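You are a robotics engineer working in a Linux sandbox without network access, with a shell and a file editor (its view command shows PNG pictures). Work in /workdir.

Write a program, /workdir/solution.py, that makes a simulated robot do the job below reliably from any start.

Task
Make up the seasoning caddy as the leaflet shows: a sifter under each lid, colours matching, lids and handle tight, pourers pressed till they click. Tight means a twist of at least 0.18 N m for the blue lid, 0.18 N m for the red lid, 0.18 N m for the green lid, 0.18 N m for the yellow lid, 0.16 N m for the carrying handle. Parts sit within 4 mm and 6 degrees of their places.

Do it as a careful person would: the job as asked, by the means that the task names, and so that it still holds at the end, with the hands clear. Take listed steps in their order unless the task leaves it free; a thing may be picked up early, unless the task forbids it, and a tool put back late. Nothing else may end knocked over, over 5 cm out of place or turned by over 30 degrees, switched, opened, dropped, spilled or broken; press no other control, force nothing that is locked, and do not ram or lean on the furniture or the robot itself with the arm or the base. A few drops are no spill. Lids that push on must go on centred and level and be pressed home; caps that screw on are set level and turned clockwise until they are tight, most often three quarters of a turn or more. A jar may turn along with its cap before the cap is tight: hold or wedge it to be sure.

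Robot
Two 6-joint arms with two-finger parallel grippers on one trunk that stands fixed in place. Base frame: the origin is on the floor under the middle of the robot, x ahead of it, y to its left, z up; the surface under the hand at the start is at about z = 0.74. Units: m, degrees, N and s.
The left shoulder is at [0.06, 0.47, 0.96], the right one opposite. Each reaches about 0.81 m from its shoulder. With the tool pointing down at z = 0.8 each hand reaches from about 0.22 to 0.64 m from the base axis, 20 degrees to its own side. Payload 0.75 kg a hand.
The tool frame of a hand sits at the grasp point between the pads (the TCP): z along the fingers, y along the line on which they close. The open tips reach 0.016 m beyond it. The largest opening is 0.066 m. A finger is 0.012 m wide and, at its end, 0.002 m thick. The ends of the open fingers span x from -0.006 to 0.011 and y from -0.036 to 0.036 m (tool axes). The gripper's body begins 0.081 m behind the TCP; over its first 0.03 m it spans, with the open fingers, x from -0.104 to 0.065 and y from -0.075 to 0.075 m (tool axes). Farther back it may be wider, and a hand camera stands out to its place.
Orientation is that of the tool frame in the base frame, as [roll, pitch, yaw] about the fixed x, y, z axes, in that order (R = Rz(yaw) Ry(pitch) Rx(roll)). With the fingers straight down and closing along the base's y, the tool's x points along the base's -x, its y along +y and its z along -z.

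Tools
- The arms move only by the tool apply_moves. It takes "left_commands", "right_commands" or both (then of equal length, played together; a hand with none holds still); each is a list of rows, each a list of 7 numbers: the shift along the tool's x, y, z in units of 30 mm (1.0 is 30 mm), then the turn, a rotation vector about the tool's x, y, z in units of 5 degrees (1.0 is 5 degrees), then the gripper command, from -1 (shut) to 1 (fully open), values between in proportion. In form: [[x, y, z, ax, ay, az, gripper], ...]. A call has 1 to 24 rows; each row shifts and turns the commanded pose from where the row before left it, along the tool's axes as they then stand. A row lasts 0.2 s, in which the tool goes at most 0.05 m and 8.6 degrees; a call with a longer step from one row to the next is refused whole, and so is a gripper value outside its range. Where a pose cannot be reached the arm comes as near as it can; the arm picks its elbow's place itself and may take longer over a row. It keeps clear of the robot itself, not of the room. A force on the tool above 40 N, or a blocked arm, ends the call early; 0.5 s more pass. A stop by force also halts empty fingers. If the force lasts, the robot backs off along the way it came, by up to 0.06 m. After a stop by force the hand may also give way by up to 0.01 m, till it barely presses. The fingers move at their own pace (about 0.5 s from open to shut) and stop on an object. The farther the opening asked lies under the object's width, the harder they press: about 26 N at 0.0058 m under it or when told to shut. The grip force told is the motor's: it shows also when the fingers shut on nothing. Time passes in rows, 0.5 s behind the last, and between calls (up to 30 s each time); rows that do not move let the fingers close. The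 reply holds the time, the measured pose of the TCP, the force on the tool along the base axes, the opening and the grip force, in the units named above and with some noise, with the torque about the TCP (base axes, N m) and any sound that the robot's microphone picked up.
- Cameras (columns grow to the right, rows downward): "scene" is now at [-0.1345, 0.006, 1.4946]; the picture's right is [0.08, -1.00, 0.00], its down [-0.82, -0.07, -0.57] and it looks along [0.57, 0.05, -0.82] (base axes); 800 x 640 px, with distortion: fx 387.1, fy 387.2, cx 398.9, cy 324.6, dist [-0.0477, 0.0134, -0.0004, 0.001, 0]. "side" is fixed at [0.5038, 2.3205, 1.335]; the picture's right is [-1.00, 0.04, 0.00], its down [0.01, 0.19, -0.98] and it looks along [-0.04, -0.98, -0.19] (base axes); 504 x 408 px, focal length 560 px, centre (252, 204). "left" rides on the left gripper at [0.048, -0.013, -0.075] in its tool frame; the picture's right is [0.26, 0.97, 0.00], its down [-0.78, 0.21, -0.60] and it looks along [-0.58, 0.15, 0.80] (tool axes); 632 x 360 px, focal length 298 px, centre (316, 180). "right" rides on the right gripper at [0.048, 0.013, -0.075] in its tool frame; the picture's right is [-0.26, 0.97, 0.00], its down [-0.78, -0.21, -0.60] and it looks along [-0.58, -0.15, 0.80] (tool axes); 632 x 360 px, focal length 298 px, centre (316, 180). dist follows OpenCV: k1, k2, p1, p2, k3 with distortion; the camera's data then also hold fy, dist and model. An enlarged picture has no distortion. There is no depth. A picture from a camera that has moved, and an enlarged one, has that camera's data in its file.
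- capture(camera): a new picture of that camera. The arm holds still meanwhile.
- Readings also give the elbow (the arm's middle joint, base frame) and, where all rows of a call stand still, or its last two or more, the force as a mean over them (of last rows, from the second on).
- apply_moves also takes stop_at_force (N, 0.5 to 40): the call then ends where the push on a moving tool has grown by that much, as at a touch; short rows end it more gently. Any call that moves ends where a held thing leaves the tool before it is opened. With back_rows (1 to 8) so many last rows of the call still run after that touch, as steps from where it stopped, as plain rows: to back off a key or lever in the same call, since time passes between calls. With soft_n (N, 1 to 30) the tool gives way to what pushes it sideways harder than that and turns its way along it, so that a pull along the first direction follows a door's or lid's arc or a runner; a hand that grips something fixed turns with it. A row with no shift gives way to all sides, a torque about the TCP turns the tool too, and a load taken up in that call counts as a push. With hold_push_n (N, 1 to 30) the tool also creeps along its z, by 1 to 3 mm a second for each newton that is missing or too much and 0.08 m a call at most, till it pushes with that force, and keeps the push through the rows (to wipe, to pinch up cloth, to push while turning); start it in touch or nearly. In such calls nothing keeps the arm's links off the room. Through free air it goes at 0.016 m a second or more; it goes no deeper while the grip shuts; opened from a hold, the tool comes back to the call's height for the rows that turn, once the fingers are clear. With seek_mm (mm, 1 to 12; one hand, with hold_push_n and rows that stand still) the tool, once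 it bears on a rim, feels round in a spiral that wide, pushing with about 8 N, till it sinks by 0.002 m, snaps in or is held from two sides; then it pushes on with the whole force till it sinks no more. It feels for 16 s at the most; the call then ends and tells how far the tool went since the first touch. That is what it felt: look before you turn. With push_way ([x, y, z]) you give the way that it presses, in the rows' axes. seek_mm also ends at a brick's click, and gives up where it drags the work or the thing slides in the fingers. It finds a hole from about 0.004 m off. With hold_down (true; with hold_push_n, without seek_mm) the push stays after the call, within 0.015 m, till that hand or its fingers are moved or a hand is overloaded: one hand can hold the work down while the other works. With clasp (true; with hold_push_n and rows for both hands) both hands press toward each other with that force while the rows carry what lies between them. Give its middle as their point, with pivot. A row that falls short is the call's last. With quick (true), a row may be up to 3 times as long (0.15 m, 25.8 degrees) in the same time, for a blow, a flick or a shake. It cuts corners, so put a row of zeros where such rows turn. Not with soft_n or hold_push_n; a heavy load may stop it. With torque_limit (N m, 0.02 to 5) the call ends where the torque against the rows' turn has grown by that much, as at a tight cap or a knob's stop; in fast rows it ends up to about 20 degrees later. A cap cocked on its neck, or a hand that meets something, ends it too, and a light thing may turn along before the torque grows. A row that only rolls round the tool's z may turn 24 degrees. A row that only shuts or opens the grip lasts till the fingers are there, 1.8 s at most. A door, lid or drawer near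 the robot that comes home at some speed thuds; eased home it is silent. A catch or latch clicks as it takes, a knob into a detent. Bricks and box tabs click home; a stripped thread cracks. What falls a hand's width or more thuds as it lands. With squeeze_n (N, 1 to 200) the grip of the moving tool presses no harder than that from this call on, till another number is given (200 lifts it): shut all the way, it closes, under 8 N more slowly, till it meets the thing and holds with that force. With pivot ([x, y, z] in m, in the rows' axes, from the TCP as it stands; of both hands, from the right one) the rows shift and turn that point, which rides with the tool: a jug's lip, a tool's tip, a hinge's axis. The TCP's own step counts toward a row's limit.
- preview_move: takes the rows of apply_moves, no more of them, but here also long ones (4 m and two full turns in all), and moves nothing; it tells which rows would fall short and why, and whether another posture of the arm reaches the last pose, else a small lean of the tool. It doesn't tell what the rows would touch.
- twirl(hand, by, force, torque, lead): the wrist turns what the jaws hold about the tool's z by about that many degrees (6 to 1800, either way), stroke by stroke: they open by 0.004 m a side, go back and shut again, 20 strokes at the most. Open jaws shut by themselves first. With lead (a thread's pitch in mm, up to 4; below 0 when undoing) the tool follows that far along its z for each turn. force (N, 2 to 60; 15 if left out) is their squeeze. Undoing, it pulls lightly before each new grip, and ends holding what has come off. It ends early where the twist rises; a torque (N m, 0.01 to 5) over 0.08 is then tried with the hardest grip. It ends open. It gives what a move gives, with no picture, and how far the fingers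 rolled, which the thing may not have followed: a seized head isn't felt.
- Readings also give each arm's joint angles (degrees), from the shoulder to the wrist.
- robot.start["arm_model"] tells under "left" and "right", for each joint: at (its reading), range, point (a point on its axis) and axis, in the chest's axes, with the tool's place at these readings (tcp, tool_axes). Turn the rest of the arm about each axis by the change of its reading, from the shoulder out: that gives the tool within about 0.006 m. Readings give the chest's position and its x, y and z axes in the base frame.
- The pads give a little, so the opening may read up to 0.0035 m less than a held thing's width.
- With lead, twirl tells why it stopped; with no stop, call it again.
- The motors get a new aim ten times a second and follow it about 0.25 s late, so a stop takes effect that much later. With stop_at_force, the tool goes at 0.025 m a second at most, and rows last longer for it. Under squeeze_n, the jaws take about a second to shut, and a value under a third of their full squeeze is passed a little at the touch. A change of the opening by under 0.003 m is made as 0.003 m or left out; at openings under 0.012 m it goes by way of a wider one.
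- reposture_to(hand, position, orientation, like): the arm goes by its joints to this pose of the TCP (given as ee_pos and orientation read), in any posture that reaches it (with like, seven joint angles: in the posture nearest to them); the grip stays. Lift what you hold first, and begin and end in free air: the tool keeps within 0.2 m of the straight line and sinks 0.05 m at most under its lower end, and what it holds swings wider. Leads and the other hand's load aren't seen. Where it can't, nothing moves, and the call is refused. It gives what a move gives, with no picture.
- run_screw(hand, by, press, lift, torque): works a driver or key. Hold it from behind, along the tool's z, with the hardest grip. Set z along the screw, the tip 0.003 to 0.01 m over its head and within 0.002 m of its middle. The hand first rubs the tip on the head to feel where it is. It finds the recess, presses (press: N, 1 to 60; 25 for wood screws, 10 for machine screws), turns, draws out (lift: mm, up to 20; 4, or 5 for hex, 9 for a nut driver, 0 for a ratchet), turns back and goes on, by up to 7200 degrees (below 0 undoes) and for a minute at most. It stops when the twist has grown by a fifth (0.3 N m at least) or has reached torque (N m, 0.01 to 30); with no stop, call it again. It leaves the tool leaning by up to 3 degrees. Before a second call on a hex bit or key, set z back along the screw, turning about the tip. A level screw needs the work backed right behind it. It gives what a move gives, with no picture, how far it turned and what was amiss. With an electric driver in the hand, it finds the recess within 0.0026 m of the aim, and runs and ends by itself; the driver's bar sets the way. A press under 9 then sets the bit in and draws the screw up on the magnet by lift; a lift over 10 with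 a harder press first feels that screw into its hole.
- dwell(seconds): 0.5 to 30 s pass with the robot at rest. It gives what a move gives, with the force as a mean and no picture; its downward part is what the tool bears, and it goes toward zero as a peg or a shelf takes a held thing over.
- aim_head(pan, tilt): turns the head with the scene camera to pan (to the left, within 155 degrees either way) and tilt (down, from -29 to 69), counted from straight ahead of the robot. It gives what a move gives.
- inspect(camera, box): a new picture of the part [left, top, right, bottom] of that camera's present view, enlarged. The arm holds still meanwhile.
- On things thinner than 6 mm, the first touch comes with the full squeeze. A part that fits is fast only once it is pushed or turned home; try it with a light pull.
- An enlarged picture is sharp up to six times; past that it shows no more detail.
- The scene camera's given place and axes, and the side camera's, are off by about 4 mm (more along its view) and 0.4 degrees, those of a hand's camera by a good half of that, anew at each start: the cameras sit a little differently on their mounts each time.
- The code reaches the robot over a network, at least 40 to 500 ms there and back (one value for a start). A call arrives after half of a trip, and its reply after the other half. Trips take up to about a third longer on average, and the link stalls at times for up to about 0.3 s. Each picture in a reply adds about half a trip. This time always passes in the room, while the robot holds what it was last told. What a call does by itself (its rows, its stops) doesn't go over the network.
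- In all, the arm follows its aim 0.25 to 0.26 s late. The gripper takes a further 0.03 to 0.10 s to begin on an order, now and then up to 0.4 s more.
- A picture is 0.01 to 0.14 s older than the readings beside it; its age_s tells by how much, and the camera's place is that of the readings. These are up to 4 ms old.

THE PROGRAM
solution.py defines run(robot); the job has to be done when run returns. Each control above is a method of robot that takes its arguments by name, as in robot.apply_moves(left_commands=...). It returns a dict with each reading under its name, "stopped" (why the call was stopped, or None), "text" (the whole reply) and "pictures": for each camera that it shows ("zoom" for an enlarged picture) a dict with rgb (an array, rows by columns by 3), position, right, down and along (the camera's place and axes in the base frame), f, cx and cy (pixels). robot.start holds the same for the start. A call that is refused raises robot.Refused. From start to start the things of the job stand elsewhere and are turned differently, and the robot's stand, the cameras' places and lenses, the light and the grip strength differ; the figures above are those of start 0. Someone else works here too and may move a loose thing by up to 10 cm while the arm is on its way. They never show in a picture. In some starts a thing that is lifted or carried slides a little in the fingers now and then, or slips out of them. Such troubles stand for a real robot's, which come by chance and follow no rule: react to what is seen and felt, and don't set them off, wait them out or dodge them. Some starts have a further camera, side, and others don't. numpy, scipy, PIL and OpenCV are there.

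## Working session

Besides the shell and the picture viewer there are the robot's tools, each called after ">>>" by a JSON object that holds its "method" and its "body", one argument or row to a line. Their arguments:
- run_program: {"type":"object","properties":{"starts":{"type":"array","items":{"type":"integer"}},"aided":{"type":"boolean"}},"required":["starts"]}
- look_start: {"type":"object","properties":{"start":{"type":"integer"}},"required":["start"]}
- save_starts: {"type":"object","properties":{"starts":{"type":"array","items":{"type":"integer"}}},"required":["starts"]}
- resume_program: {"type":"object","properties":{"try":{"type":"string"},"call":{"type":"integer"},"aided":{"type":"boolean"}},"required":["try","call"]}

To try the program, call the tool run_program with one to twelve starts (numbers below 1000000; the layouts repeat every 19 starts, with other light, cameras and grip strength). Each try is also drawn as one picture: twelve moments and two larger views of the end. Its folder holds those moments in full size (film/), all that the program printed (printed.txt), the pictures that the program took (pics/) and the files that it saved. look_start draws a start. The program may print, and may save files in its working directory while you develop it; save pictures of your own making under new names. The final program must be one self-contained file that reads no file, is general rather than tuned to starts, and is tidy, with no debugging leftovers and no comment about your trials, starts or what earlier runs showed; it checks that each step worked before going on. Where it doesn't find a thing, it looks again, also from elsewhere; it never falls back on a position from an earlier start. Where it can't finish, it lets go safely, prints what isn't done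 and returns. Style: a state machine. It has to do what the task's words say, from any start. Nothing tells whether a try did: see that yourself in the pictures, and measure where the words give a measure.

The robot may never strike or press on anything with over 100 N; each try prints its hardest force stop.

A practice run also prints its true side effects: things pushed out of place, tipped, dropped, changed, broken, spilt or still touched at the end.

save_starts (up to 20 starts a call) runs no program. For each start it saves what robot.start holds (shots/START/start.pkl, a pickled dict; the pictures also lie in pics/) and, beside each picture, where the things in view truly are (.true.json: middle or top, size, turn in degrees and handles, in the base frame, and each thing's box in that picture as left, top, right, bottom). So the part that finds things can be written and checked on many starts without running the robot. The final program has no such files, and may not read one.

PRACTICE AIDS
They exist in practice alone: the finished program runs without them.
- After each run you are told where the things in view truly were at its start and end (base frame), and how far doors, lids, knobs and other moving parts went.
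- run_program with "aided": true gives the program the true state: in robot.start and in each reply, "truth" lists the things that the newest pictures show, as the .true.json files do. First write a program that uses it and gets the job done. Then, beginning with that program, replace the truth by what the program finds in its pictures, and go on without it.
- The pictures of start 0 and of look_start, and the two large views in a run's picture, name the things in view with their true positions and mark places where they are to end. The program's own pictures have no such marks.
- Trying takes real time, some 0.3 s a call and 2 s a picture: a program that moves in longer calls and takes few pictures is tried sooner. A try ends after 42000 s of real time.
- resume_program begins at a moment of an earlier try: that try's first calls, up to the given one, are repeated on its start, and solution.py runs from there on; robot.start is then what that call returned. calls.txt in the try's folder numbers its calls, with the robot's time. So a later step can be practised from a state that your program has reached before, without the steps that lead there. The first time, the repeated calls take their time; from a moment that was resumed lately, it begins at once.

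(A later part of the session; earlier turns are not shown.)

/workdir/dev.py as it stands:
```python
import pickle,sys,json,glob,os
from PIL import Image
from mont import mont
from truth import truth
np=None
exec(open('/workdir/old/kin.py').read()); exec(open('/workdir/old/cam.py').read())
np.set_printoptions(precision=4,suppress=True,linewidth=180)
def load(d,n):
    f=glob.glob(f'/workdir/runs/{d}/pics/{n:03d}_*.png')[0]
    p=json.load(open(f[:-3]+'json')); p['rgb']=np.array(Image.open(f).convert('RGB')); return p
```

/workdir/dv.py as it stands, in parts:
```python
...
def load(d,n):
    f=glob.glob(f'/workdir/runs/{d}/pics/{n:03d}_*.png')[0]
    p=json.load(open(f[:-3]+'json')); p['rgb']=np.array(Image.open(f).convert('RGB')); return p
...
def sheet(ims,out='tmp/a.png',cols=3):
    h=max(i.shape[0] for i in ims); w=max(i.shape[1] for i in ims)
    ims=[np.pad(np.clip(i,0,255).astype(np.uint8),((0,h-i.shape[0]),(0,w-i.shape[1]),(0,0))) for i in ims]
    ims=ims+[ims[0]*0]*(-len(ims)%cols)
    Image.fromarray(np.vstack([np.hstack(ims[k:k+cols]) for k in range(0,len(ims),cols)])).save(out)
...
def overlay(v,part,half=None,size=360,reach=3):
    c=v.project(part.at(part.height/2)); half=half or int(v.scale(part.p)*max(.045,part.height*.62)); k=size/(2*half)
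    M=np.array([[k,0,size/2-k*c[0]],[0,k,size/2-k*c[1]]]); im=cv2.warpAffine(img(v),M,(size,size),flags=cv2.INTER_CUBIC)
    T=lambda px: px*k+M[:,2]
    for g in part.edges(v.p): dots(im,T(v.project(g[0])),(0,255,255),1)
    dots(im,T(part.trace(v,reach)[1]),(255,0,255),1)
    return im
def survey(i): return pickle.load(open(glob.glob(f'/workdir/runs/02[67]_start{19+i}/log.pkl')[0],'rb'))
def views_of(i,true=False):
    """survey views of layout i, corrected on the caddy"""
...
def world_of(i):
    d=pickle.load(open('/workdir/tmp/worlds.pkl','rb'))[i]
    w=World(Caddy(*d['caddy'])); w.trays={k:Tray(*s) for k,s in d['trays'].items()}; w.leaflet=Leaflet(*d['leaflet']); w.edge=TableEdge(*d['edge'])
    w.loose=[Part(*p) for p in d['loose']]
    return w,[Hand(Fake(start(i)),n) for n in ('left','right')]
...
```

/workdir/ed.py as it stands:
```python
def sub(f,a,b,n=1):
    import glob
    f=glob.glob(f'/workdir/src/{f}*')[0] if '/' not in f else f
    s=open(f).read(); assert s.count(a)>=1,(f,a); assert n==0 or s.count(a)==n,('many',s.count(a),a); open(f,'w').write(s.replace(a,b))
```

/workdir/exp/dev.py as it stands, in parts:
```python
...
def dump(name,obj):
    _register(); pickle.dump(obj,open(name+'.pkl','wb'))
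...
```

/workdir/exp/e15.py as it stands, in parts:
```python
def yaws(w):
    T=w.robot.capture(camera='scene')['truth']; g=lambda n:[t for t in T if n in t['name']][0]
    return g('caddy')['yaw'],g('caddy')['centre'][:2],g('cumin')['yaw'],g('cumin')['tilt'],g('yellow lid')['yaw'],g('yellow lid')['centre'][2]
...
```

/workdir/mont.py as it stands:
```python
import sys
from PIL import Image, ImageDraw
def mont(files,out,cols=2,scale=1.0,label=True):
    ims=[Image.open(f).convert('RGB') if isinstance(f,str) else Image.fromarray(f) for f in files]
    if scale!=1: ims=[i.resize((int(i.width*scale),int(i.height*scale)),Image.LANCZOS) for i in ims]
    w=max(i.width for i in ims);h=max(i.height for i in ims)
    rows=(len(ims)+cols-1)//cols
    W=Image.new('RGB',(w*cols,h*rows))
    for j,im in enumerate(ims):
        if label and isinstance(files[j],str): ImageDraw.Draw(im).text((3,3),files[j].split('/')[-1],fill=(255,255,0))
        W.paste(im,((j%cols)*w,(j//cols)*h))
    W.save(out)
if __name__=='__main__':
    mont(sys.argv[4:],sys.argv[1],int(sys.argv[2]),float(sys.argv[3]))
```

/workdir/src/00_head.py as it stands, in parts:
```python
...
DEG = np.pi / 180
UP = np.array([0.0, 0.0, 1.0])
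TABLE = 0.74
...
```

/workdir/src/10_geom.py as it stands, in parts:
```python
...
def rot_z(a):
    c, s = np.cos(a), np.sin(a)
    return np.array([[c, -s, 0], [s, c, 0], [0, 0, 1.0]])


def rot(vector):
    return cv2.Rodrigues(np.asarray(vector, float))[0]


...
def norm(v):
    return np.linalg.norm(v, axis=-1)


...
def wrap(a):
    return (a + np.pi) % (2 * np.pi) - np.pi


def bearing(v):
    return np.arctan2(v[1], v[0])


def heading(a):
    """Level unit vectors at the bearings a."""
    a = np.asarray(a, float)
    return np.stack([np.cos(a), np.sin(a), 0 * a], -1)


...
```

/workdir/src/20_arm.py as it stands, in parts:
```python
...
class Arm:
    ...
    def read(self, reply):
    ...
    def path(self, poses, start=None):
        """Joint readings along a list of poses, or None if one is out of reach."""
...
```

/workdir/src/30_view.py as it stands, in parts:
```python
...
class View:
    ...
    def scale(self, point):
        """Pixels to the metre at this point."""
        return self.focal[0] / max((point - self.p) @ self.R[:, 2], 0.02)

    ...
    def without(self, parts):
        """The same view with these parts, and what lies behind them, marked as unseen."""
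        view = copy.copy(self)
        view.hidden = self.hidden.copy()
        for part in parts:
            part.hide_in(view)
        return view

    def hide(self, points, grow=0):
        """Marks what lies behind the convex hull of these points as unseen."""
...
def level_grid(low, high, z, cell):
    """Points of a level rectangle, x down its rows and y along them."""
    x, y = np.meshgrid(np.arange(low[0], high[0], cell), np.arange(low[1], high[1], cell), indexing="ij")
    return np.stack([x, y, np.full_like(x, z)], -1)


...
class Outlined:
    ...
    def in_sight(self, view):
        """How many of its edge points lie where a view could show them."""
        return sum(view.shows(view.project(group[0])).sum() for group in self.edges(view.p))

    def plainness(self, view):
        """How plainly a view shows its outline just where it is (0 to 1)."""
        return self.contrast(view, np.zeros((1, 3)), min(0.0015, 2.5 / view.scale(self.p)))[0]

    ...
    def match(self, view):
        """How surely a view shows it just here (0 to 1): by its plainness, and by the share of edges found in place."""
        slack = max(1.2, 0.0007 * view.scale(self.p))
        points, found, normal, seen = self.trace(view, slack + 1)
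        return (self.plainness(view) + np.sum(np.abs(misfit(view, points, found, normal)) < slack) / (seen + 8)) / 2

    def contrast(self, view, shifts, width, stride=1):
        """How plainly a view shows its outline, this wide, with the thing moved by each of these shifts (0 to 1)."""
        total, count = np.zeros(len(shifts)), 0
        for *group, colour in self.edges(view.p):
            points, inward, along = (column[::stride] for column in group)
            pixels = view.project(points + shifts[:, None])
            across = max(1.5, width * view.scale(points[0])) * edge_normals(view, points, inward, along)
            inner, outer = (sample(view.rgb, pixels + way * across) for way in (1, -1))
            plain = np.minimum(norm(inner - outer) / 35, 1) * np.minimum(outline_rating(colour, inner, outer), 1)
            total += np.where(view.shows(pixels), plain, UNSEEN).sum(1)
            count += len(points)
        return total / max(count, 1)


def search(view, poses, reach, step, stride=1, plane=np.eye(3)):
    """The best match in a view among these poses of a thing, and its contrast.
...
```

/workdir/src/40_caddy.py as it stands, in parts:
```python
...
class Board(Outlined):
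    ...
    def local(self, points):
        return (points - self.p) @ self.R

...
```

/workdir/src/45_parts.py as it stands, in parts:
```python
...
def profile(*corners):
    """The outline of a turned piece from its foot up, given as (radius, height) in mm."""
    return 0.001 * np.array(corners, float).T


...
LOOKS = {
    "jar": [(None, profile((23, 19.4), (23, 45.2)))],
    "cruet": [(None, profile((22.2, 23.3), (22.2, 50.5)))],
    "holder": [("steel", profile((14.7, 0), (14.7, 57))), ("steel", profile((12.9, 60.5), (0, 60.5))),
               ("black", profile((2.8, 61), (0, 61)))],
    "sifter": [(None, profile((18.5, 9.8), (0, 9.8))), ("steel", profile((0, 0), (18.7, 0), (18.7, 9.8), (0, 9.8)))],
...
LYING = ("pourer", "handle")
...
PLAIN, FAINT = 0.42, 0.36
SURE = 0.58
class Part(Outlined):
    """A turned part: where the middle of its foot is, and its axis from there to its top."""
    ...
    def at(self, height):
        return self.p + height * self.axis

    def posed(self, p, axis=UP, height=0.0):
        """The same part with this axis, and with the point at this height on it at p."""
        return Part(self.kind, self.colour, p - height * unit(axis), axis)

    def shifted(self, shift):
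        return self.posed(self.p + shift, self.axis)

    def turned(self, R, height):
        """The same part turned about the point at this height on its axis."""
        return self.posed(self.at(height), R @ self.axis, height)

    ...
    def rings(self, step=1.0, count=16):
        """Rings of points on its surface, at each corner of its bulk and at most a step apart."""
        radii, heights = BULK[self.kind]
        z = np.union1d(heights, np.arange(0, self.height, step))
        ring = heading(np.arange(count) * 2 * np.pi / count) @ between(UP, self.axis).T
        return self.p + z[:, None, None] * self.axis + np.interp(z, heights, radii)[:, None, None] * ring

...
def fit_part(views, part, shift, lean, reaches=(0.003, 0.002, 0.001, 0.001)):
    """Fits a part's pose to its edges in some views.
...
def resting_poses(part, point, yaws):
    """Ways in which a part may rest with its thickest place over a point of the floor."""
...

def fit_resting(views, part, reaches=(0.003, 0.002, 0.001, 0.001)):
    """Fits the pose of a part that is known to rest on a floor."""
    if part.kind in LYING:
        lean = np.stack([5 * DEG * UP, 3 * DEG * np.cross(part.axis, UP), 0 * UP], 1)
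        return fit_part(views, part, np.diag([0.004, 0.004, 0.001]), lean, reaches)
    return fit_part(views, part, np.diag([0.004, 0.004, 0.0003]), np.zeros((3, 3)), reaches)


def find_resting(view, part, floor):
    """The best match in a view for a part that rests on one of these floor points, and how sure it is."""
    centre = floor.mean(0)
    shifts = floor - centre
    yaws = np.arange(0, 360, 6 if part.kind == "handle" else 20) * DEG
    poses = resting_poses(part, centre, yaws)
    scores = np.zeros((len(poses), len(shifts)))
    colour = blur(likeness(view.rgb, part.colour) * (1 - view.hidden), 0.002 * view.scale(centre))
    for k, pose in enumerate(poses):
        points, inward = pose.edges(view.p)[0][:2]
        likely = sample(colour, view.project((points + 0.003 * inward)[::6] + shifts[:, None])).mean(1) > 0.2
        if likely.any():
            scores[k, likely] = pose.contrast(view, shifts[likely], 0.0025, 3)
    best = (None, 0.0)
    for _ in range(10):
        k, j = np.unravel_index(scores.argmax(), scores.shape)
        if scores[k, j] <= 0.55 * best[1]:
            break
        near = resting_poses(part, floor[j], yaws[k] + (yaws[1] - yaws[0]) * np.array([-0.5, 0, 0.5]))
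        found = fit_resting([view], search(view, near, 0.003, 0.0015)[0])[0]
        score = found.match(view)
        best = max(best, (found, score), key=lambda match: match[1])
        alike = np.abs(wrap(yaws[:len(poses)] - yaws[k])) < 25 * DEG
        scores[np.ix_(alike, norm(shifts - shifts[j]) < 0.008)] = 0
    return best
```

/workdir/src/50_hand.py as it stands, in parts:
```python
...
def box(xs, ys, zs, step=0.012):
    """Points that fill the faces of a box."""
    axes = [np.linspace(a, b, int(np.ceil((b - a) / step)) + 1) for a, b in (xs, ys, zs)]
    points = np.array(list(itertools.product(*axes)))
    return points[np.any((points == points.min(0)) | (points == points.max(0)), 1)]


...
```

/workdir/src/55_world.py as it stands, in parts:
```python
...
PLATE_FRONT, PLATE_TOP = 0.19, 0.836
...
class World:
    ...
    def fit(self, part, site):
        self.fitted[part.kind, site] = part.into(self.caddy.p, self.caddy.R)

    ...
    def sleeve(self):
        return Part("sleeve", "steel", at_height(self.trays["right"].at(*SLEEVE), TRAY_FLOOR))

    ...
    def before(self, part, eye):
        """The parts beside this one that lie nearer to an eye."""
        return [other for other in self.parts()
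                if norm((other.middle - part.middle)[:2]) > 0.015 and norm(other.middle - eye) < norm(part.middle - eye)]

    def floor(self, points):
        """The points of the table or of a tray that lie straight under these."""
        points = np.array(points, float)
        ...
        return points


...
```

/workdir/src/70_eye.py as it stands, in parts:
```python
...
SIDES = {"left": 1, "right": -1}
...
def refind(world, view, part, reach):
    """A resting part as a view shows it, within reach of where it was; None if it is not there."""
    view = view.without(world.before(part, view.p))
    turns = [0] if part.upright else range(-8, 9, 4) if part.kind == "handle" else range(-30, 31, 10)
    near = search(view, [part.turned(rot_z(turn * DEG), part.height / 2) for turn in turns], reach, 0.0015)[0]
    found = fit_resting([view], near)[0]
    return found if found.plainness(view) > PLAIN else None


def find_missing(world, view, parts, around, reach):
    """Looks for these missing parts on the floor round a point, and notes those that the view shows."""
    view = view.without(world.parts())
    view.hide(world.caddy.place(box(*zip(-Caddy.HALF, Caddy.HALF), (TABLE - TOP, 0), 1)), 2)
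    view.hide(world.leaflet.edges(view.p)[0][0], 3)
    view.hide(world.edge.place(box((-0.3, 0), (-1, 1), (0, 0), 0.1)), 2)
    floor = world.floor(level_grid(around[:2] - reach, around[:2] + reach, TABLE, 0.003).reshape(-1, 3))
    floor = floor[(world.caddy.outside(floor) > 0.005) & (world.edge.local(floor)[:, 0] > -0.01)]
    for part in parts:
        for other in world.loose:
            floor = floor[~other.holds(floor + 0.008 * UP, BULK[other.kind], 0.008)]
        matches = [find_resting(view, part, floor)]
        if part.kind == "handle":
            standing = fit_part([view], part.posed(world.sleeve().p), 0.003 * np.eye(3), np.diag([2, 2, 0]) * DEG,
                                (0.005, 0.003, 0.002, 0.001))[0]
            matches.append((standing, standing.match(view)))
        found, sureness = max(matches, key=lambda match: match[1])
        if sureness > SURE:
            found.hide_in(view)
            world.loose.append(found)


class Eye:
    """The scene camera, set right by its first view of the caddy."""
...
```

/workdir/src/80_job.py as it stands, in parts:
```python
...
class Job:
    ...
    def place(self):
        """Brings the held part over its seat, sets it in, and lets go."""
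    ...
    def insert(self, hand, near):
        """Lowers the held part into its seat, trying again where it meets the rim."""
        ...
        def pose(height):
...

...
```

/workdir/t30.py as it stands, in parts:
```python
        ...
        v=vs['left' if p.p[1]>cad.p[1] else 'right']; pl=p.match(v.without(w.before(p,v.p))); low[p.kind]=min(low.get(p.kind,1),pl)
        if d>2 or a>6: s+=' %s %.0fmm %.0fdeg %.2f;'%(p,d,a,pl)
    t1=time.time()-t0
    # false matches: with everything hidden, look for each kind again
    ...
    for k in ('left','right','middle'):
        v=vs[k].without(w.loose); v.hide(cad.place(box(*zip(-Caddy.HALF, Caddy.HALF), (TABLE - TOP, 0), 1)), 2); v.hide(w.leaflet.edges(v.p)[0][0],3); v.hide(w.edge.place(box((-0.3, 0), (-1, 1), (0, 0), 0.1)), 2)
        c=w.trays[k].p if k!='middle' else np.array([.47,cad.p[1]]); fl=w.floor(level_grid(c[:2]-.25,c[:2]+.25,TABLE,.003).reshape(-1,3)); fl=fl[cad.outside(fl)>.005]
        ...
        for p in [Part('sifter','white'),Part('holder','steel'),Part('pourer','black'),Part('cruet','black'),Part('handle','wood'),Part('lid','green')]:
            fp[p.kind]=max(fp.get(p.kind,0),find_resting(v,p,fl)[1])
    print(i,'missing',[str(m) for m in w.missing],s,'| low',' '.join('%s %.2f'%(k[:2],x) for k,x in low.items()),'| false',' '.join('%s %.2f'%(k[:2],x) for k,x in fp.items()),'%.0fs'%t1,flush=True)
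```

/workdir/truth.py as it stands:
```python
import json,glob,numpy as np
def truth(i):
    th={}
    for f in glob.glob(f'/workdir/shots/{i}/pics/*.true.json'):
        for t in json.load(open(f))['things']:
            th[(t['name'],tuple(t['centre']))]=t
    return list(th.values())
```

View /workdir/tmp/a.png

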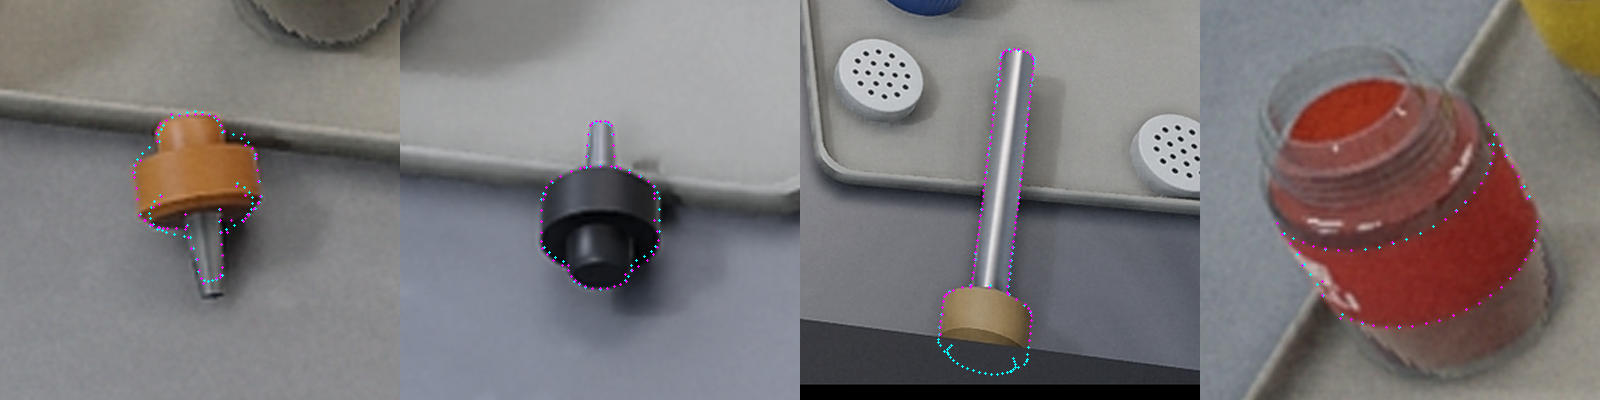

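```bash
cd /workdir && python3 - <<'E'
from ed import sub
sub('45','''def fit_resting(''','''def nudged(part, turns):
    """A resting part turned by each of these angles; a pourer also tipped, as it may rest on its plug or spout."""
    if part.upright:
        return [part]
    tips = np.array([0, -12, 12, -24, 24] if part.kind == "pourer" else [0]) * DEG
    pivot, across = norm(part.mark - part.p), np.cross(part.axis, UP)
    return [part.turned(rot_z(turn) @ rot(tip * across), pivot) for turn in turns for tip in tips]


def fit_resting(''')
sub('45','''        near = resting_poses(part, floor[j], yaws[k] + (yaws[1] - yaws[0]) * np.array([-0.5, 0, 0.5]))
''','''        near = nudged(poses[k].shifted(shifts[j]), yaws[1] * np.array([-0.5, 0, 0.5]))
''')
sub('70','''    turns = [0] if part.upright else range(-8, 9, 4) if part.kind == "handle" else range(-30, 31, 10)
    near = search(view, [part.turned(rot_z(turn * DEG), part.height / 2) for turn in turns], reach, 0.0015)[0]
    found = fit_resting([view], near)[0]
    return found if found.plainness(view) > PLAIN else None
''','''    turns = np.arange(-3, 4) * (2 if part.kind == "handle" else 10) * DEG
    found = fit_resting([view], search(view, nudged(part, turns), reach, 0.0015)[0])[0]
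    return found if found.plainness(view) > PLAIN else None
''')
sub('70','''    view.hide(world.edge.place(box((-0.3, 0), (-1, 1), (0, 0), 0.1)), 2)
''','''    view.hide(np.vstack([world.edge.place(box((0, 0), (-1, 1), (0, 0), 0.1)),
                         box((0, PLATE_FRONT), (-1, 1), (TABLE, PLATE_TOP), 0.1)]), 2)
''')
E
sed -i 's/v.hide(w.edge.place(box((-0.3, 0), (-1, 1), (0, 0), 0.1)), 2)/v.hide(np.vstack([w.edge.place(box((0, 0), (-1, 1), (0, 0), 0.1)),box((0, PLATE_FRONT), (-1, 1), (TABLE, PLATE_TOP), 0.1)]), 2)/' t30.py t31.py
grep -n "def mark" -A4 src/45*; python3 - <<'E'
import sys; sys.path.insert(0,'/workdir')
from dv import *
for k in LOOKS: print(k, Part(k,'x').mark)
E
(timeout 570 python3 t30.py "range(0,19,2)" > tmp/o1 2>&1 & timeout 570 python3 t30.py "range(1,19,2)" > tmp/o2 2>&1; wait; cat tmp/o1 tmp/o2)
```

```text
58:    def mark(self):
59-        """The middle of the piece by which it is best made out."""
60-        return self.at(LOOKS[self.kind][0][1][1].mean())
61-
62-    @property
jar [0.     0.     0.0323]
cruet [0.     0.     0.0369]
holder [0.     0.     0.0285]
sifter [0.     0.     0.0098]
lid [0.     0.     0.0113]
pourer [0.     0.     0.0107]
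handle [0.     0.     0.1352]
0 missing []  black pourer 2mm 9deg 0.83; orange pourer 2mm 9deg 0.82; | low ja 0.74 cr 0.71 po 0.82 ho 0.82 si 0.86 li 0.83 ha 0.81 | false si 0.62 ho 0.52 po 0.54 cr 0.41 ha 0.00 li 0.00 12s
2 missing []  black pourer 2mm 9deg 0.86; | low ja 0.78 cr 0.70 po 0.83 ho 0.80 si 0.90 li 0.84 ha 0.79 | false si 0.56 ho 0.56 po 0.58 cr 0.27 ha 0.00 li 0.00 12s
4 missing []  orange pourer 4mm 19deg 0.82; handle 3mm 1deg 0.91; | low ja 0.70 cr 0.71 po 0.82 ho 0.79 si 0.82 li 0.82 ha 0.91 | false si 0.54 ho 0.48 po 0.55 cr 0.48 ha 0.00 li 0.00 12s
6 missing []  black pourer 13mm 153deg 0.66; orange pourer 4mm 20deg 0.83; | low ja 0.75 cr 0.67 po 0.66 ho 0.80 si 0.90 li 0.82 ha 0.73 | false si 0.58 ho 0.42 po 0.60 cr 0.39 ha 0.00 li 0.00 12s
8 missing []  black pourer 0mm 6deg 0.80; orange pourer 4mm 17deg 0.82; | low ja 0.77 cr 0.78 po 0.80 ho 0.76 si 0.86 li 0.79 ha 0.89 | false si 0.59 ho 0.50 po 0.51 cr 0.38 ha 0.00 li 0.00 11s
10 missing []  black pourer 2mm 9deg 0.79; | low ja 0.79 cr 0.77 po 0.79 ho 0.81 si 0.87 li 0.82 ha 0.76 | false si 0.58 ho 0.50 po 0.63 cr 0.37 ha 0.00 li 0.00 11s
12 missing []  black pourer 2mm 10deg 0.83; orange pourer 12mm 158deg 0.80; handle 2mm 1deg 0.83; | low ja 0.75 cr 0.75 po 0.80 ho 0.73 si 0.88 li 0.76 ha 0.83 | false si 0.53 ho 0.41 po 0.52 cr 0.29 ha 0.00 li 0.00 11s
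14 missing []  black pourer 3mm 8deg 0.86; orange pourer 4mm 20deg 0.78; | low ja 0.76 cr 0.71 po 0.78 ho 0.80 si 0.89 li 0.82 ha 0.89 | false si 0.51 ho 0.43 po 0.50 cr 0.40 ha 0.00 li 0.00 10s
16 missing []  orange pourer 2mm 9deg 0.88; | low ja 0.77 cr 0.77 po 0.82 ho 0.74 si 0.88 li 0.84 ha 0.80 | false si 0.60 ho 0.44 po 0.57 cr 0.39 ha 0.00 li 0.00 12s
18 missing []  black pourer 3mm 2deg 0.74; | low ja 0.76 cr 0.76 po 0.74 ho 0.84 si 0.88 li 0.80 ha 0.83 | false si 0.54 ho 0.52 po 0.52 cr 0.40 ha 0.00 li 0.00 12s
1 missing []  handle 2mm 1deg 0.76; | low ja 0.76 cr 0.75 po 0.79 ho 0.77 si 0.88 li 0.82 ha 0.76 | false si 0.59 ho 0.53 po 0.52 cr 0.28 ha 0.00 li 0.00 12s
3 missing []  handle 2mm 0deg 0.84; | low ja 0.65 cr 0.72 po 0.79 ho 0.86 si 0.79 li 0.83 ha 0.84 | false si 0.54 ho 0.48 po 0.57 cr 0.39 ha 0.00 li 0.00 12s
5 missing []  black pourer 2mm 15deg 0.83; orange pourer 2mm 9deg 0.83; | low ja 0.76 cr 0.68 po 0.83 ho 0.78 si 0.89 li 0.83 ha 0.61 | false si 0.60 ho 0.51 po 0.51 cr 0.39 ha 0.00 li 0.00 11s
7 missing []  handle 2mm 0deg 0.72; | low ja 0.77 cr 0.76 po 0.83 ho 0.71 si 0.88 li 0.85 ha 0.72 | false si 0.64 ho 0.52 po 0.58 cr 0.50 ha 0.00 li 0.00 12s
9 missing []  orange pourer 2mm 12deg 0.86; | low ja 0.74 cr 0.78 po 0.86 ho 0.83 si 0.86 li 0.83 ha 0.80 | false si 0.59 ho 0.48 po 0.56 cr 0.40 ha 0.00 li 0.00 12s
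11 missing []  orange pourer 2mm 7deg 0.84; handle 4mm 3deg 0.86; | low ja 0.78 cr 0.75 po 0.83 ho 0.80 si 0.90 li 0.83 ha 0.86 | false si 0.57 ho 0.52 po 0.58 cr 0.38 ha 0.00 li 0.00 11s
13 missing []  orange pourer 4mm 22deg 0.82; handle 2mm 1deg 0.77; | low ja 0.78 cr 0.75 po 0.82 ho 0.85 si 0.87 li 0.82 ha 0.77 | false si 0.55 ho 0.53 po 0.53 cr 0.26 ha 0.00 li 0.00 11s
15 missing []  | low ja 0.68 cr 0.75 po 0.65 ho 0.87 si 0.87 li 0.81 ha 0.72 | false si 0.54 ho 0.48 po 0.53 cr 0.37 ha 0.00 li 0.00 11s
17 missing []  black pourer 3mm 19deg 0.63; orange pourer 4mm 20deg 0.81; | low ja 0.73 cr 0.72 po 0.63 ho 0.82 si 0.83 li 0.84 ha 0.75 | false si 0.61 ho 0.49 po 0.49 cr 0.39 ha 0.00 li 0.00 12s
```

```bash
cd /workdir && cat > t33.py <<'E'
from dv import *
ims=[]; rows=[[],[]]
for i,col in ((6,'black'),(12,'orange'),(4,'orange'),(6,'orange'),(13,'orange'),(17,'black'),(17,'orange')):
    vs,cad,T,sh=views_of(i); w,hs=world_of(i); p=[p for p in w.loose if p.kind=='pourer' and p.colour==col][0]
    v=vs['left'].without([o for o in w.loose if o.kind in('jar','cruet')]); fl=w.floor(level_grid(p.p[:2]-.06,p.p[:2]+.06,TABLE,.003).reshape(-1,3))
    f,sc=find_resting(v,p,fl)
    for r,q in zip(rows,(fit_resting([v],p)[0],f)):
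        im=overlay(v,q,size=230,reach=2,half=int(v.scale(q.p)*.032)); cv2.putText(im,'%d %.2f tip %.0f yaw %.0f z%.1f'%(i,q.match(v),np.arcsin(q.axis[2])/DEG,bearing(q.axis)/DEG,(q.rings()[...,2].min()-w.floor(q.middle)[2])*1e3),(2,12),0,.42,(255,255,0),1); r.append(im)
sheet(rows[0]+rows[1],cols=7)
E
python3 t33.py; grep -h "refind.*pourer" runs/0[34]*/dev.log | cut -c1-150
```

```text
[129 234s]   refind black pourer [ 1.57  0.04 -0.23] turn 2 plain 0.87
[1433 2416s]   refind black pourer [ 1.06  0.06 -1.25] turn 2 plain 0.66
[1478 2481s]   refind orange pourer [ 0.9   0.31 -0.1 ] turn 3 plain 0.88
[803 1430s]   refind black pourer [-0.09 -0.95  0.09] turn 3 plain 0.93 
[842 1490s]   refind orange pourer [ 0.09 -0.06 -0.32] turn 3 plain 0.97 
```

View /workdir/tmp/a.png

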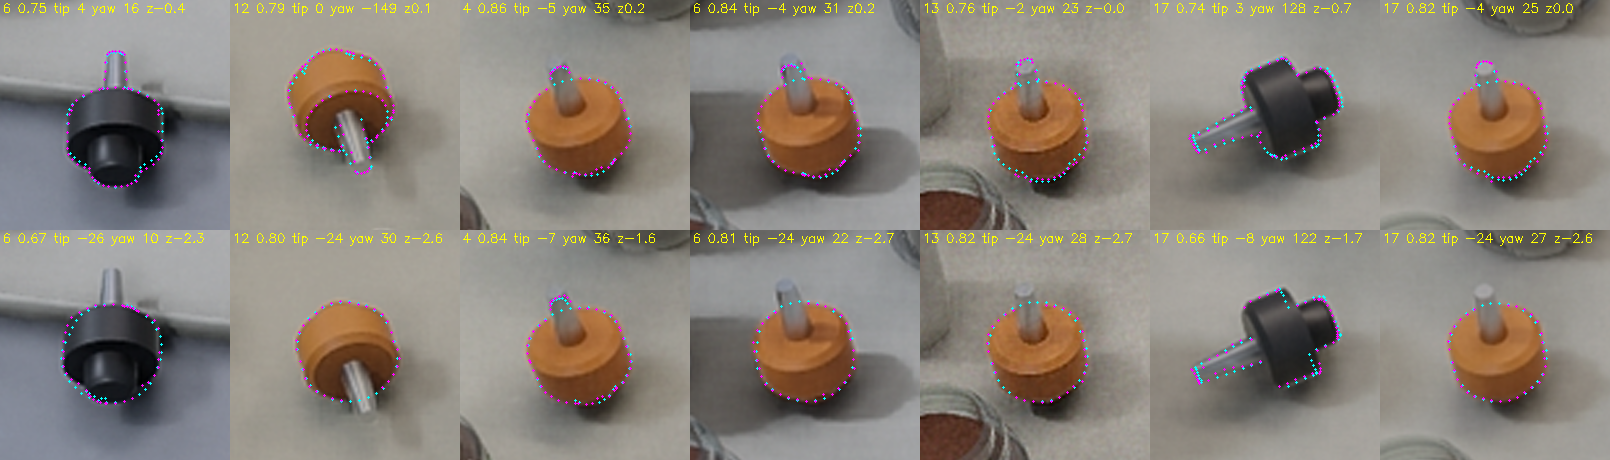

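```bash
cd /workdir && python3 - <<'E'
from ed import sub
sub('45','''        return [part.posed(point + part.radius * UP, heading(yaw), 0.015) for yaw in yaws]
''','''        return [part.posed(point + part.radius * UP, heading(yaw), 0.015) for yaw in yaws] + [part.posed(point)]
''')
sub('45','''    """A resting part turned by each of these angles; a pourer also tipped, as it may rest on its plug or spout."""''','''    """A lying part turned by each of these angles; a pourer also tipped, as a rim may prop up one of its ends."""''')
sub('45','''[0, -12, 12, -24, 24]''','''[0, -12, 12]''')
sub('45','''    if part.kind in LYING:
        lean = np.stack''','''    if not part.upright:
        lean = np.stack''')
sub('45','''        score = found.match(view)
''','''        score = found.match(view) - (0 if found.upright else 0.15 * abs(found.axis[2]))
''')
sub('45','''        alike = np.abs(wrap(yaws[:len(poses)] - yaws[k])) < 25 * DEG
        scores[np.ix_(alike, norm''','''        similar = [pose.axis @ poses[k].axis > np.cos(25 * DEG) for pose in poses]
        scores[np.ix_(similar, norm''')
sub('45','''# The kinds that rest on their sides.''','''# The kinds that may rest on their sides.''')
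sub('60','''(45, 55, 65, 75, 90, -45, -55, -65)''','''(30, 45, 20, 55, 65, 75, 90, -45, -55, -65)''')
E
cat > t33.py <<'E'
from dv import *
ims=[]; out=pickle.load(open('tmp/worlds.pkl','rb'))
for i in eval(sys.argv[1]):
    vs,cad,T,sh=views_of(i); w,hs=world_of(i); w.loose=[]; e=Eye(None)
    e.beside=lambda y: vs['left' if y>cad.p[1] else 'right']; e.middle=lambda y: vs['middle']
    e.survey(w,SIDES); print(i,[str(m) for m in w.missing],[(t['name'],t['tilt']) for t in T if t['tilt']>3],flush=True)
    pickle.dump([(p.kind,p.colour,p.p,p.axis) for p in w.loose],open('tmp/loose%d.pkl'%i,'wb'))
E
(timeout 570 python3 t33.py "range(0,19,2)" > tmp/o1 2>&1 & timeout 570 python3 t33.py "range(1,19,2)" > tmp/o2 2>&1; wait; cat tmp/o1 tmp/o2)
cat > t34.py <<'E'
from dv import *
out=pickle.load(open('tmp/worlds.pkl','rb')); ims=[]
for i in range(19):
    out[i]['loose']=pickle.load(open('tmp/loose%d.pkl'%i,'rb')); vs,cad,T,sh=views_of(i); v=vs['left']
    for q in [Part(*p) for p in out[i]['loose'] if p[0]=='pourer']:
        im=overlay(v,q,size=160,reach=2,half=int(v.scale(q.p)*.028)); cv2.putText(im,'%d %.2f tip %.0f'%(i,q.match(v),np.arcsin(q.axis[2])/DEG),(2,12),0,.42,(255,255,0),1); ims.append(im)
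pickle.dump(out,open('tmp/worlds.pkl','wb')); sheet(ims,cols=10)
E
python3 t34.py
```

```text
0 [] []
2 [] []
4 [] []
6 [] []
8 [] []
10 [] []
12 [] []
14 [] []
16 [] []
18 [] []
1 [] []
3 [] []
5 [] []
7 [] []
9 [] []
11 [] []
13 [] []
15 [] []
17 [] []
```

View /workdir/tmp/a.png

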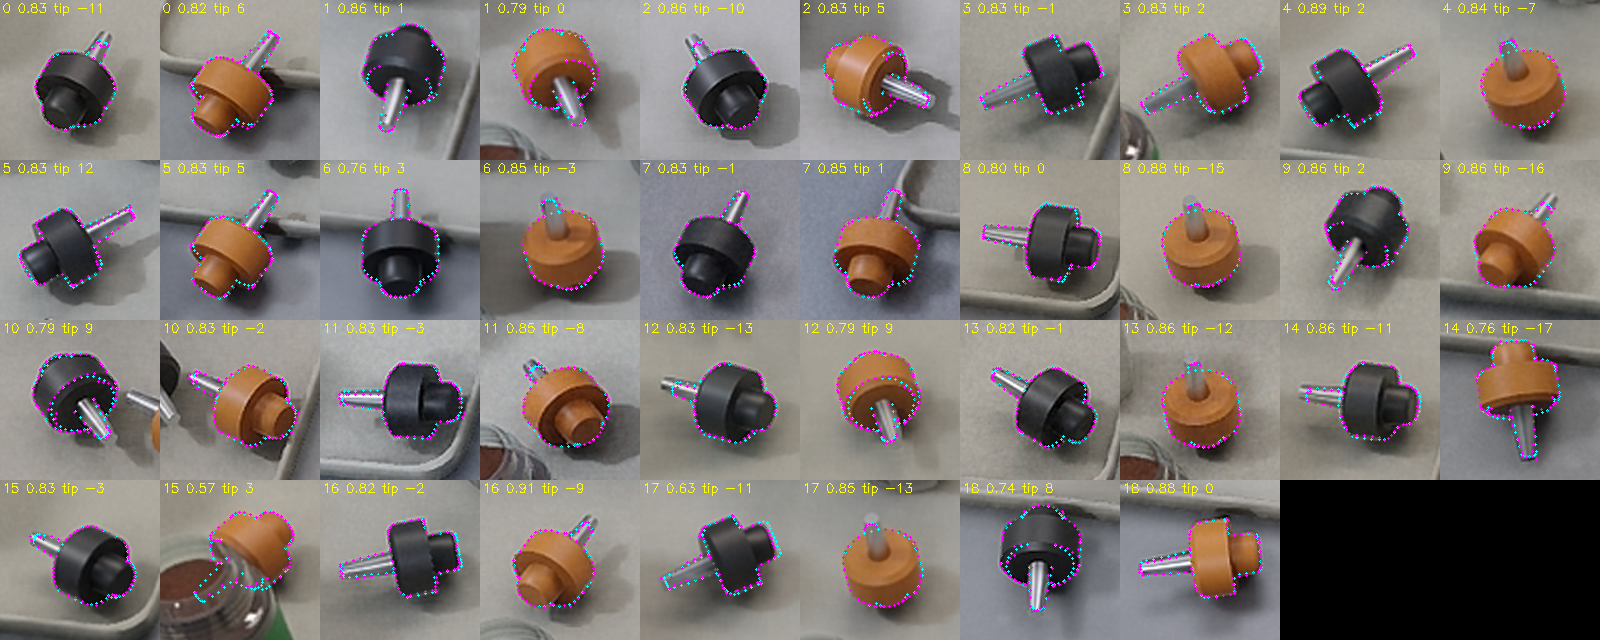

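```bash
cd /workdir && cat > t35.py <<'E'
from dv import *
ims=[]
for i in (4,6,8,13,17):
    vs,cad,T,sh=views_of(i); w,hs=world_of(i); p=[p for p in w.loose if p.kind=='pourer' and p.colour=='orange'][0]; v=vs['left']
    u=search(v,[p.posed(w.floor(p.mark))],0.012,.001)[0]; u=fit_resting([v],u)[0]
    im=overlay(v,u,size=320,reach=2,half=int(v.scale(u.p)*.028)); cv2.putText(im,'%d %.2f pl %.2f'%(i,u.match(v),u.plainness(v)),(2,12),0,.42,(255,255,0),1); ims.append(im)
    print(i,u.p,w.trays['left'].local(u.p))
sheet(ims,cols=5)
E
python3 t35.py
```

```text
4 [0.4926 0.4429 0.744 ] [-0.0044 -0.0001 -0.007 ]
6 [0.5428 0.3952 0.744 ] [-0.0022  0.     -0.007 ]
8 [0.4431 0.2866 0.744 ] [-0.0039 -0.0001 -0.007 ]
13 [0.4907 0.291  0.744 ] [-0.0047 -0.0001 -0.007 ]
17 [0.4675 0.2831 0.744 ] [-0.0044 -0.0003 -0.007 ]
```

View /workdir/tmp/a.png

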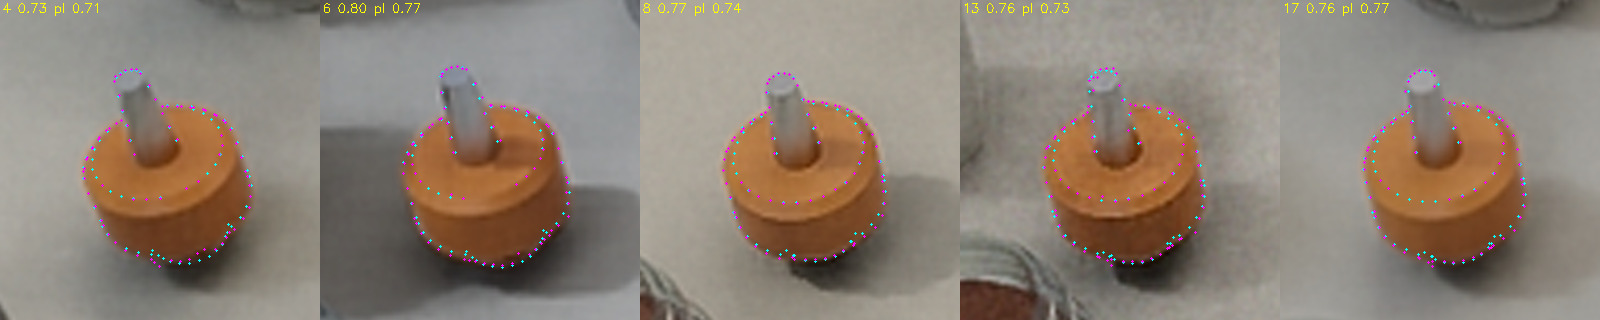

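```bash
cd /workdir && python3 - <<'E'
from ed import sub
sub('45','''("steel", profile((10.9, 22), (0, 22)))],''','''("steel", profile((12.9, 20), (10.9, 22), (0, 22)))],''')
E
cat > t36.py <<'E'
from dv import *
import dv
if len(sys.argv)>1: LOOKS['pourer'].append(("steel",profile((0,0),(6,0),(6.8,1.5),(6.8,10.2))))
UPS={(4,1),(6,1),(8,1),(13,1),(17,1)}; M=[]
for i in range(19):
    vs,cad,T,sh=views_of(i); w,hs=world_of(i)
    for j,p in enumerate([p for p in w.loose if p.kind=='pourer']):
        v=vs['left'].without([o for o in w.before(p,vs['left'].p) if o.kind!='pourer']); pt=w.floor(p.at(.015)); y=bearing(p.axis); R=[]
        for poses in (resting_poses(p,pt,y+np.arange(-20,21,10)*DEG)[:-1],resting_poses(p,pt,y+np.pi+np.arange(-20,21,10)*DEG)[:-1],[p.posed(pt)]):
            f=fit_resting([v],search(v,poses,.012,.0015)[0])[0]; R.append((f.match(v),f.in_sight(v),np.arcsin(f.axis[2])/DEG))
        R=np.array(R); t=2 if (i,j) in UPS else 0
        m=[(lambda s:s[t]-np.delete(s,t).max())(s) for s in (R[:,0],(R[:,0]-.5)*R[:,1]/100,(R[:,0]-.4)*R[:,1]/100)]; M.append(m)
        if min(m)<.05: print(i,p.colour,t,R[:,0].round(2),R[:,1],R[0,2].round(),np.round(m,2))
print(np.sort(M,0)[:4])
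E
python3 t36.py >tmp/o1 & python3 t36.py 1 > tmp/o2; wait; cat tmp/o1 tmp/o2
```

```text
4 orange 2 [0.86 0.67 0.8 ] [55. 87. 87.] -4.0 [-0.06  0.07  0.1 ]
6 orange 2 [0.85 0.67 0.84] [57. 87. 87.] -3.0 [-0.01  0.09  0.12]
8 orange 2 [0.79 0.64 0.83] [55. 85. 87.] -6.0 [0.04 0.13 0.16]
11 orange 0 [0.87 0.72 0.59] [66. 87. 87.] -0.0 [0.16 0.06 0.04]
15 black 0 [0.8  0.69 0.63] [68. 95. 87.] -4.0 [ 0.11  0.03 -0.  ]
17 orange 2 [0.82 0.68 0.84] [55. 87. 87.] -3.0 [0.02 0.12 0.14]
[[-0.0574  0.0253 -0.0017]
 [-0.014   0.0579  0.0369]
 [ 0.0172  0.0618  0.0508]
 [ 0.0375  0.0632  0.0652]]
4 orange 2 [0.76 0.67 0.77] [ 74.  98. 100.] -4.0 [0.01 0.08 0.1 ]
[[0.0119 0.0697 0.0741]
 [0.0582 0.0785 0.0785]
 [0.0717 0.0895 0.0847]
 [0.0795 0.0951 0.1002]]
```

```bash
cd /workdir && python3 - <<'E'
from ed import sub
sub('45','''("steel", profile((12.9, 20), (10.9, 22), (0, 22)))],''','''("steel", profile((12.9, 20), (10.9, 22), (0, 22))),
               ("steel", profile((0, 0), (6, 0), (6.8, 1.5), (6.8, 10.2)))],''')
sub('30','''    def contrast(self, view, shifts, width, stride=1):''','''    def evidence(self, view):
        """A measure by which to choose among poses: it grows with each edge point that a view bears out."""
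        return (self.match(view) - 0.5) * self.in_sight(view)

    def contrast(self, view, shifts, width, stride=1):''')
sub('45','''def nudged(part, turns):
    """A lying part turned by each of these angles; a pourer also tipped, as a rim may prop up one of its ends."""
    if part.upright:
        return [part]
    tips = np.array([0, -12, 12] if part.kind == "pourer" else [0]) * DEG
    pivot, across = norm(part.mark - part.p), np.cross(part.axis, UP)
    return [part.turned(rot_z(turn) @ rot(tip * across), pivot) for turn in turns for tip in tips]


''','')
sub('45','''def find_resting(view, part, floor):
    """The best match in a view for a part that rests on one of these floor points, and how sure it is."""''','''def refine_resting(view, part, reach, turns):
    """A resting part fitted to a view, within reach of this pose and turned by one of these angles."""
    pivot, across = norm(part.mark - part.p), np.cross(part.axis, UP)
    # A tray's rim may prop up one end of a pourer.
    tips = np.array([0, -12, 12] if part.kind == "pourer" and not part.upright else [0]) * DEG
    fits = []
    for tip in tips:
        poses = [part.turned(rot_z(turn) @ rot(tip * across), pivot) for turn in ([0] if part.upright else turns)]
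        fits.append(fit_resting([view], search(view, poses, reach, 0.0015)[0])[0])
    return max(fits, key=lambda fit: fit.evidence(view) - (0 if fit.upright else 20 * abs(fit.axis[2])))


def find_resting(view, part, floor):
    """The pose that a view bears out best for a part that rests on one of these floor points; or None."""''')
import re
s=open('src/45_parts.py').read(); i=s.index('    best = (None, 0.0)')
s=s[:i]+'''    fits, least = [], 0.6 * scores.max()
    while len(fits) < 8 and scores.max() > least:
        k, j = np.unravel_index(scores.argmax(), scores.shape)
        fits.append(refine_resting(view, poses[k].shifted(shifts[j]), 0.003, yaws[1] * np.array([-0.5, 0, 0.5])))
        similar = [pose.axis @ poses[k].axis > np.cos(25 * DEG) for pose in poses]
        scores[np.ix_(similar, norm(shifts - shifts[j]) < 0.008)] = 0
    return max(fits, key=lambda fit: fit.evidence(view), default=None)
'''
open('src/45_parts.py','w').write(s)
sub('70','''    turns = np.arange(-3, 4) * (2 if part.kind == "handle" else 10) * DEG
    found = fit_resting([view], search(view, nudged(part, turns), reach, 0.0015)[0])[0]
''','''    found = refine_resting(view, part, reach, np.arange(-3, 4) * (2 if part.kind == "handle" else 10) * DEG)
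''')
sub('70','''        matches = [find_resting(view, part, floor)]
        if part.kind == "handle":
            standing = fit_part([view], part.posed(world.sleeve().p), 0.003 * np.eye(3), np.diag([2, 2, 0]) * DEG,
                                (0.005, 0.003, 0.002, 0.001))[0]
            matches.append((standing, standing.match(view)))
        found, sureness = max(matches, key=lambda match: match[1])
        if sureness > SURE:''','''        fits = [find_resting(view, part, floor)]
        if part.kind == "handle":
            fits.append(fit_part([view], part.posed(world.sleeve().p), 0.003 * np.eye(3), np.diag([2, 2, 0]) * DEG,
                                 (0.005, 0.003, 0.002, 0.001))[0])
        found = max(filter(None, fits), key=lambda fit: fit.match(view), default=None)
        if found and found.match(view) > SURE:''')
E
sed -i 's/fp\[p.kind\]=max(fp.get(p.kind,0),find_resting(v,p,fl)\[1\])/f=find_resting(v,p,fl); fp[p.kind]=max(fp.get(p.kind,0),f.match(v) if f else 0)/; s/^    t1=time.time()-t0/    t1=time.time()-t0; pickle.dump([(p.kind,p.colour,p.p,p.axis) for p in w.loose],open("tmp\/loose%d.pkl"%i,"wb"))/; s/if d>2 or a>6: s+=/if (d>2 or a>6) and p.kind!="pourer": s+=/' t30.py
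(timeout 570 python3 t30.py "range(0,19,2)" > tmp/o1 2>&1 & timeout 570 python3 t30.py "range(1,19,2)" > tmp/o2 2>&1; wait; cat tmp/o1 tmp/o2); python3 t34.py
```

```text
0 missing []  | low ja 0.74 cr 0.71 po 0.80 ho 0.82 si 0.86 li 0.83 ha 0.81 | false si 0.62 ho 0.52 po 0.58 cr 0.41 ha 0.00 li 0.00 14s
2 missing []  | low ja 0.78 cr 0.70 po 0.83 ho 0.80 si 0.90 li 0.84 ha 0.79 | false si 0.56 ho 0.56 po 0.65 cr 0.27 ha 0.00 li 0.00 14s
4 missing []  | low ja 0.70 cr 0.71 po 0.78 ho 0.79 si 0.82 li 0.82 ha 0.91 | false si 0.54 ho 0.48 po 0.56 cr 0.48 ha 0.00 li 0.00 14s
6 missing []  | low ja 0.75 cr 0.67 po 0.81 ho 0.80 si 0.90 li 0.82 ha 0.73 | false si 0.58 ho 0.42 po 0.58 cr 0.34 ha 0.00 li 0.00 14s
8 missing []  | low ja 0.77 cr 0.78 po 0.82 ho 0.76 si 0.86 li 0.79 ha 0.89 | false si 0.59 ho 0.50 po 0.58 cr 0.38 ha 0.00 li 0.00 13s
10 missing []  | low ja 0.79 cr 0.77 po 0.81 ho 0.81 si 0.87 li 0.82 ha 0.76 | false si 0.58 ho 0.50 po 0.61 cr 0.37 ha 0.00 li 0.00 12s
12 missing []  | low ja 0.75 cr 0.75 po 0.78 ho 0.73 si 0.88 li 0.76 ha 0.83 | false si 0.53 ho 0.40 po 0.57 cr 0.29 ha 0.00 li 0.00 13s
14 missing []  | low ja 0.76 cr 0.71 po 0.70 ho 0.80 si 0.89 li 0.82 ha 0.89 | false si 0.49 ho 0.43 po 0.57 cr 0.40 ha 0.00 li 0.00 13s
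16 missing []  | low ja 0.77 cr 0.77 po 0.83 ho 0.74 si 0.88 li 0.84 ha 0.80 | false si 0.60 ho 0.44 po 0.59 cr 0.39 ha 0.00 li 0.00 13s
18 missing []  | low ja 0.76 cr 0.76 po 0.76 ho 0.84 si 0.88 li 0.80 ha 0.83 | false si 0.54 ho 0.52 po 0.56 cr 0.40 ha 0.00 li 0.00 13s
1 missing []  | low ja 0.76 cr 0.75 po 0.79 ho 0.77 si 0.88 li 0.82 ha 0.76 | false si 0.59 ho 0.53 po 0.54 cr 0.23 ha 0.00 li 0.00 14s
3 missing []  | low ja 0.65 cr 0.72 po 0.72 ho 0.86 si 0.79 li 0.83 ha 0.84 | false si 0.54 ho 0.47 po 0.58 cr 0.39 ha 0.00 li 0.00 15s
5 missing []  | low ja 0.76 cr 0.69 po 0.84 ho 0.78 si 0.89 li 0.83 ha 0.61 | false si 0.60 ho 0.51 po 0.58 cr 0.39 ha 0.00 li 0.00 13s
7 missing []  | low ja 0.77 cr 0.76 po 0.83 ho 0.71 si 0.88 li 0.85 ha 0.72 | false si 0.56 ho 0.47 po 0.65 cr 0.50 ha 0.00 li 0.00 13s
9 missing []  | low ja 0.74 cr 0.78 po 0.83 ho 0.83 si 0.86 li 0.83 ha 0.80 | false si 0.59 ho 0.48 po 0.58 cr 0.39 ha 0.00 li 0.00 14s
11 missing []  | low ja 0.78 cr 0.75 po 0.83 ho 0.80 si 0.90 li 0.83 ha 0.86 | false si 0.57 ho 0.52 po 0.59 cr 0.38 ha 0.00 li 0.00 13s
13 missing []  | low ja 0.78 cr 0.75 po 0.79 ho 0.85 si 0.87 li 0.82 ha 0.77 | false si 0.55 ho 0.53 po 0.55 cr 0.26 ha 0.00 li 0.00 13s
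15 missing []  | low ja 0.68 cr 0.75 po 0.68 ho 0.87 si 0.87 li 0.81 ha 0.72 | false si 0.54 ho 0.48 po 0.63 cr 0.37 ha 0.00 li 0.00 13s
17 missing []  | low ja 0.73 cr 0.72 po 0.74 ho 0.82 si 0.83 li 0.84 ha 0.75 | false si 0.61 ho 0.49 po 0.54 cr 0.38 ha 0.00 li 0.00 13s
```

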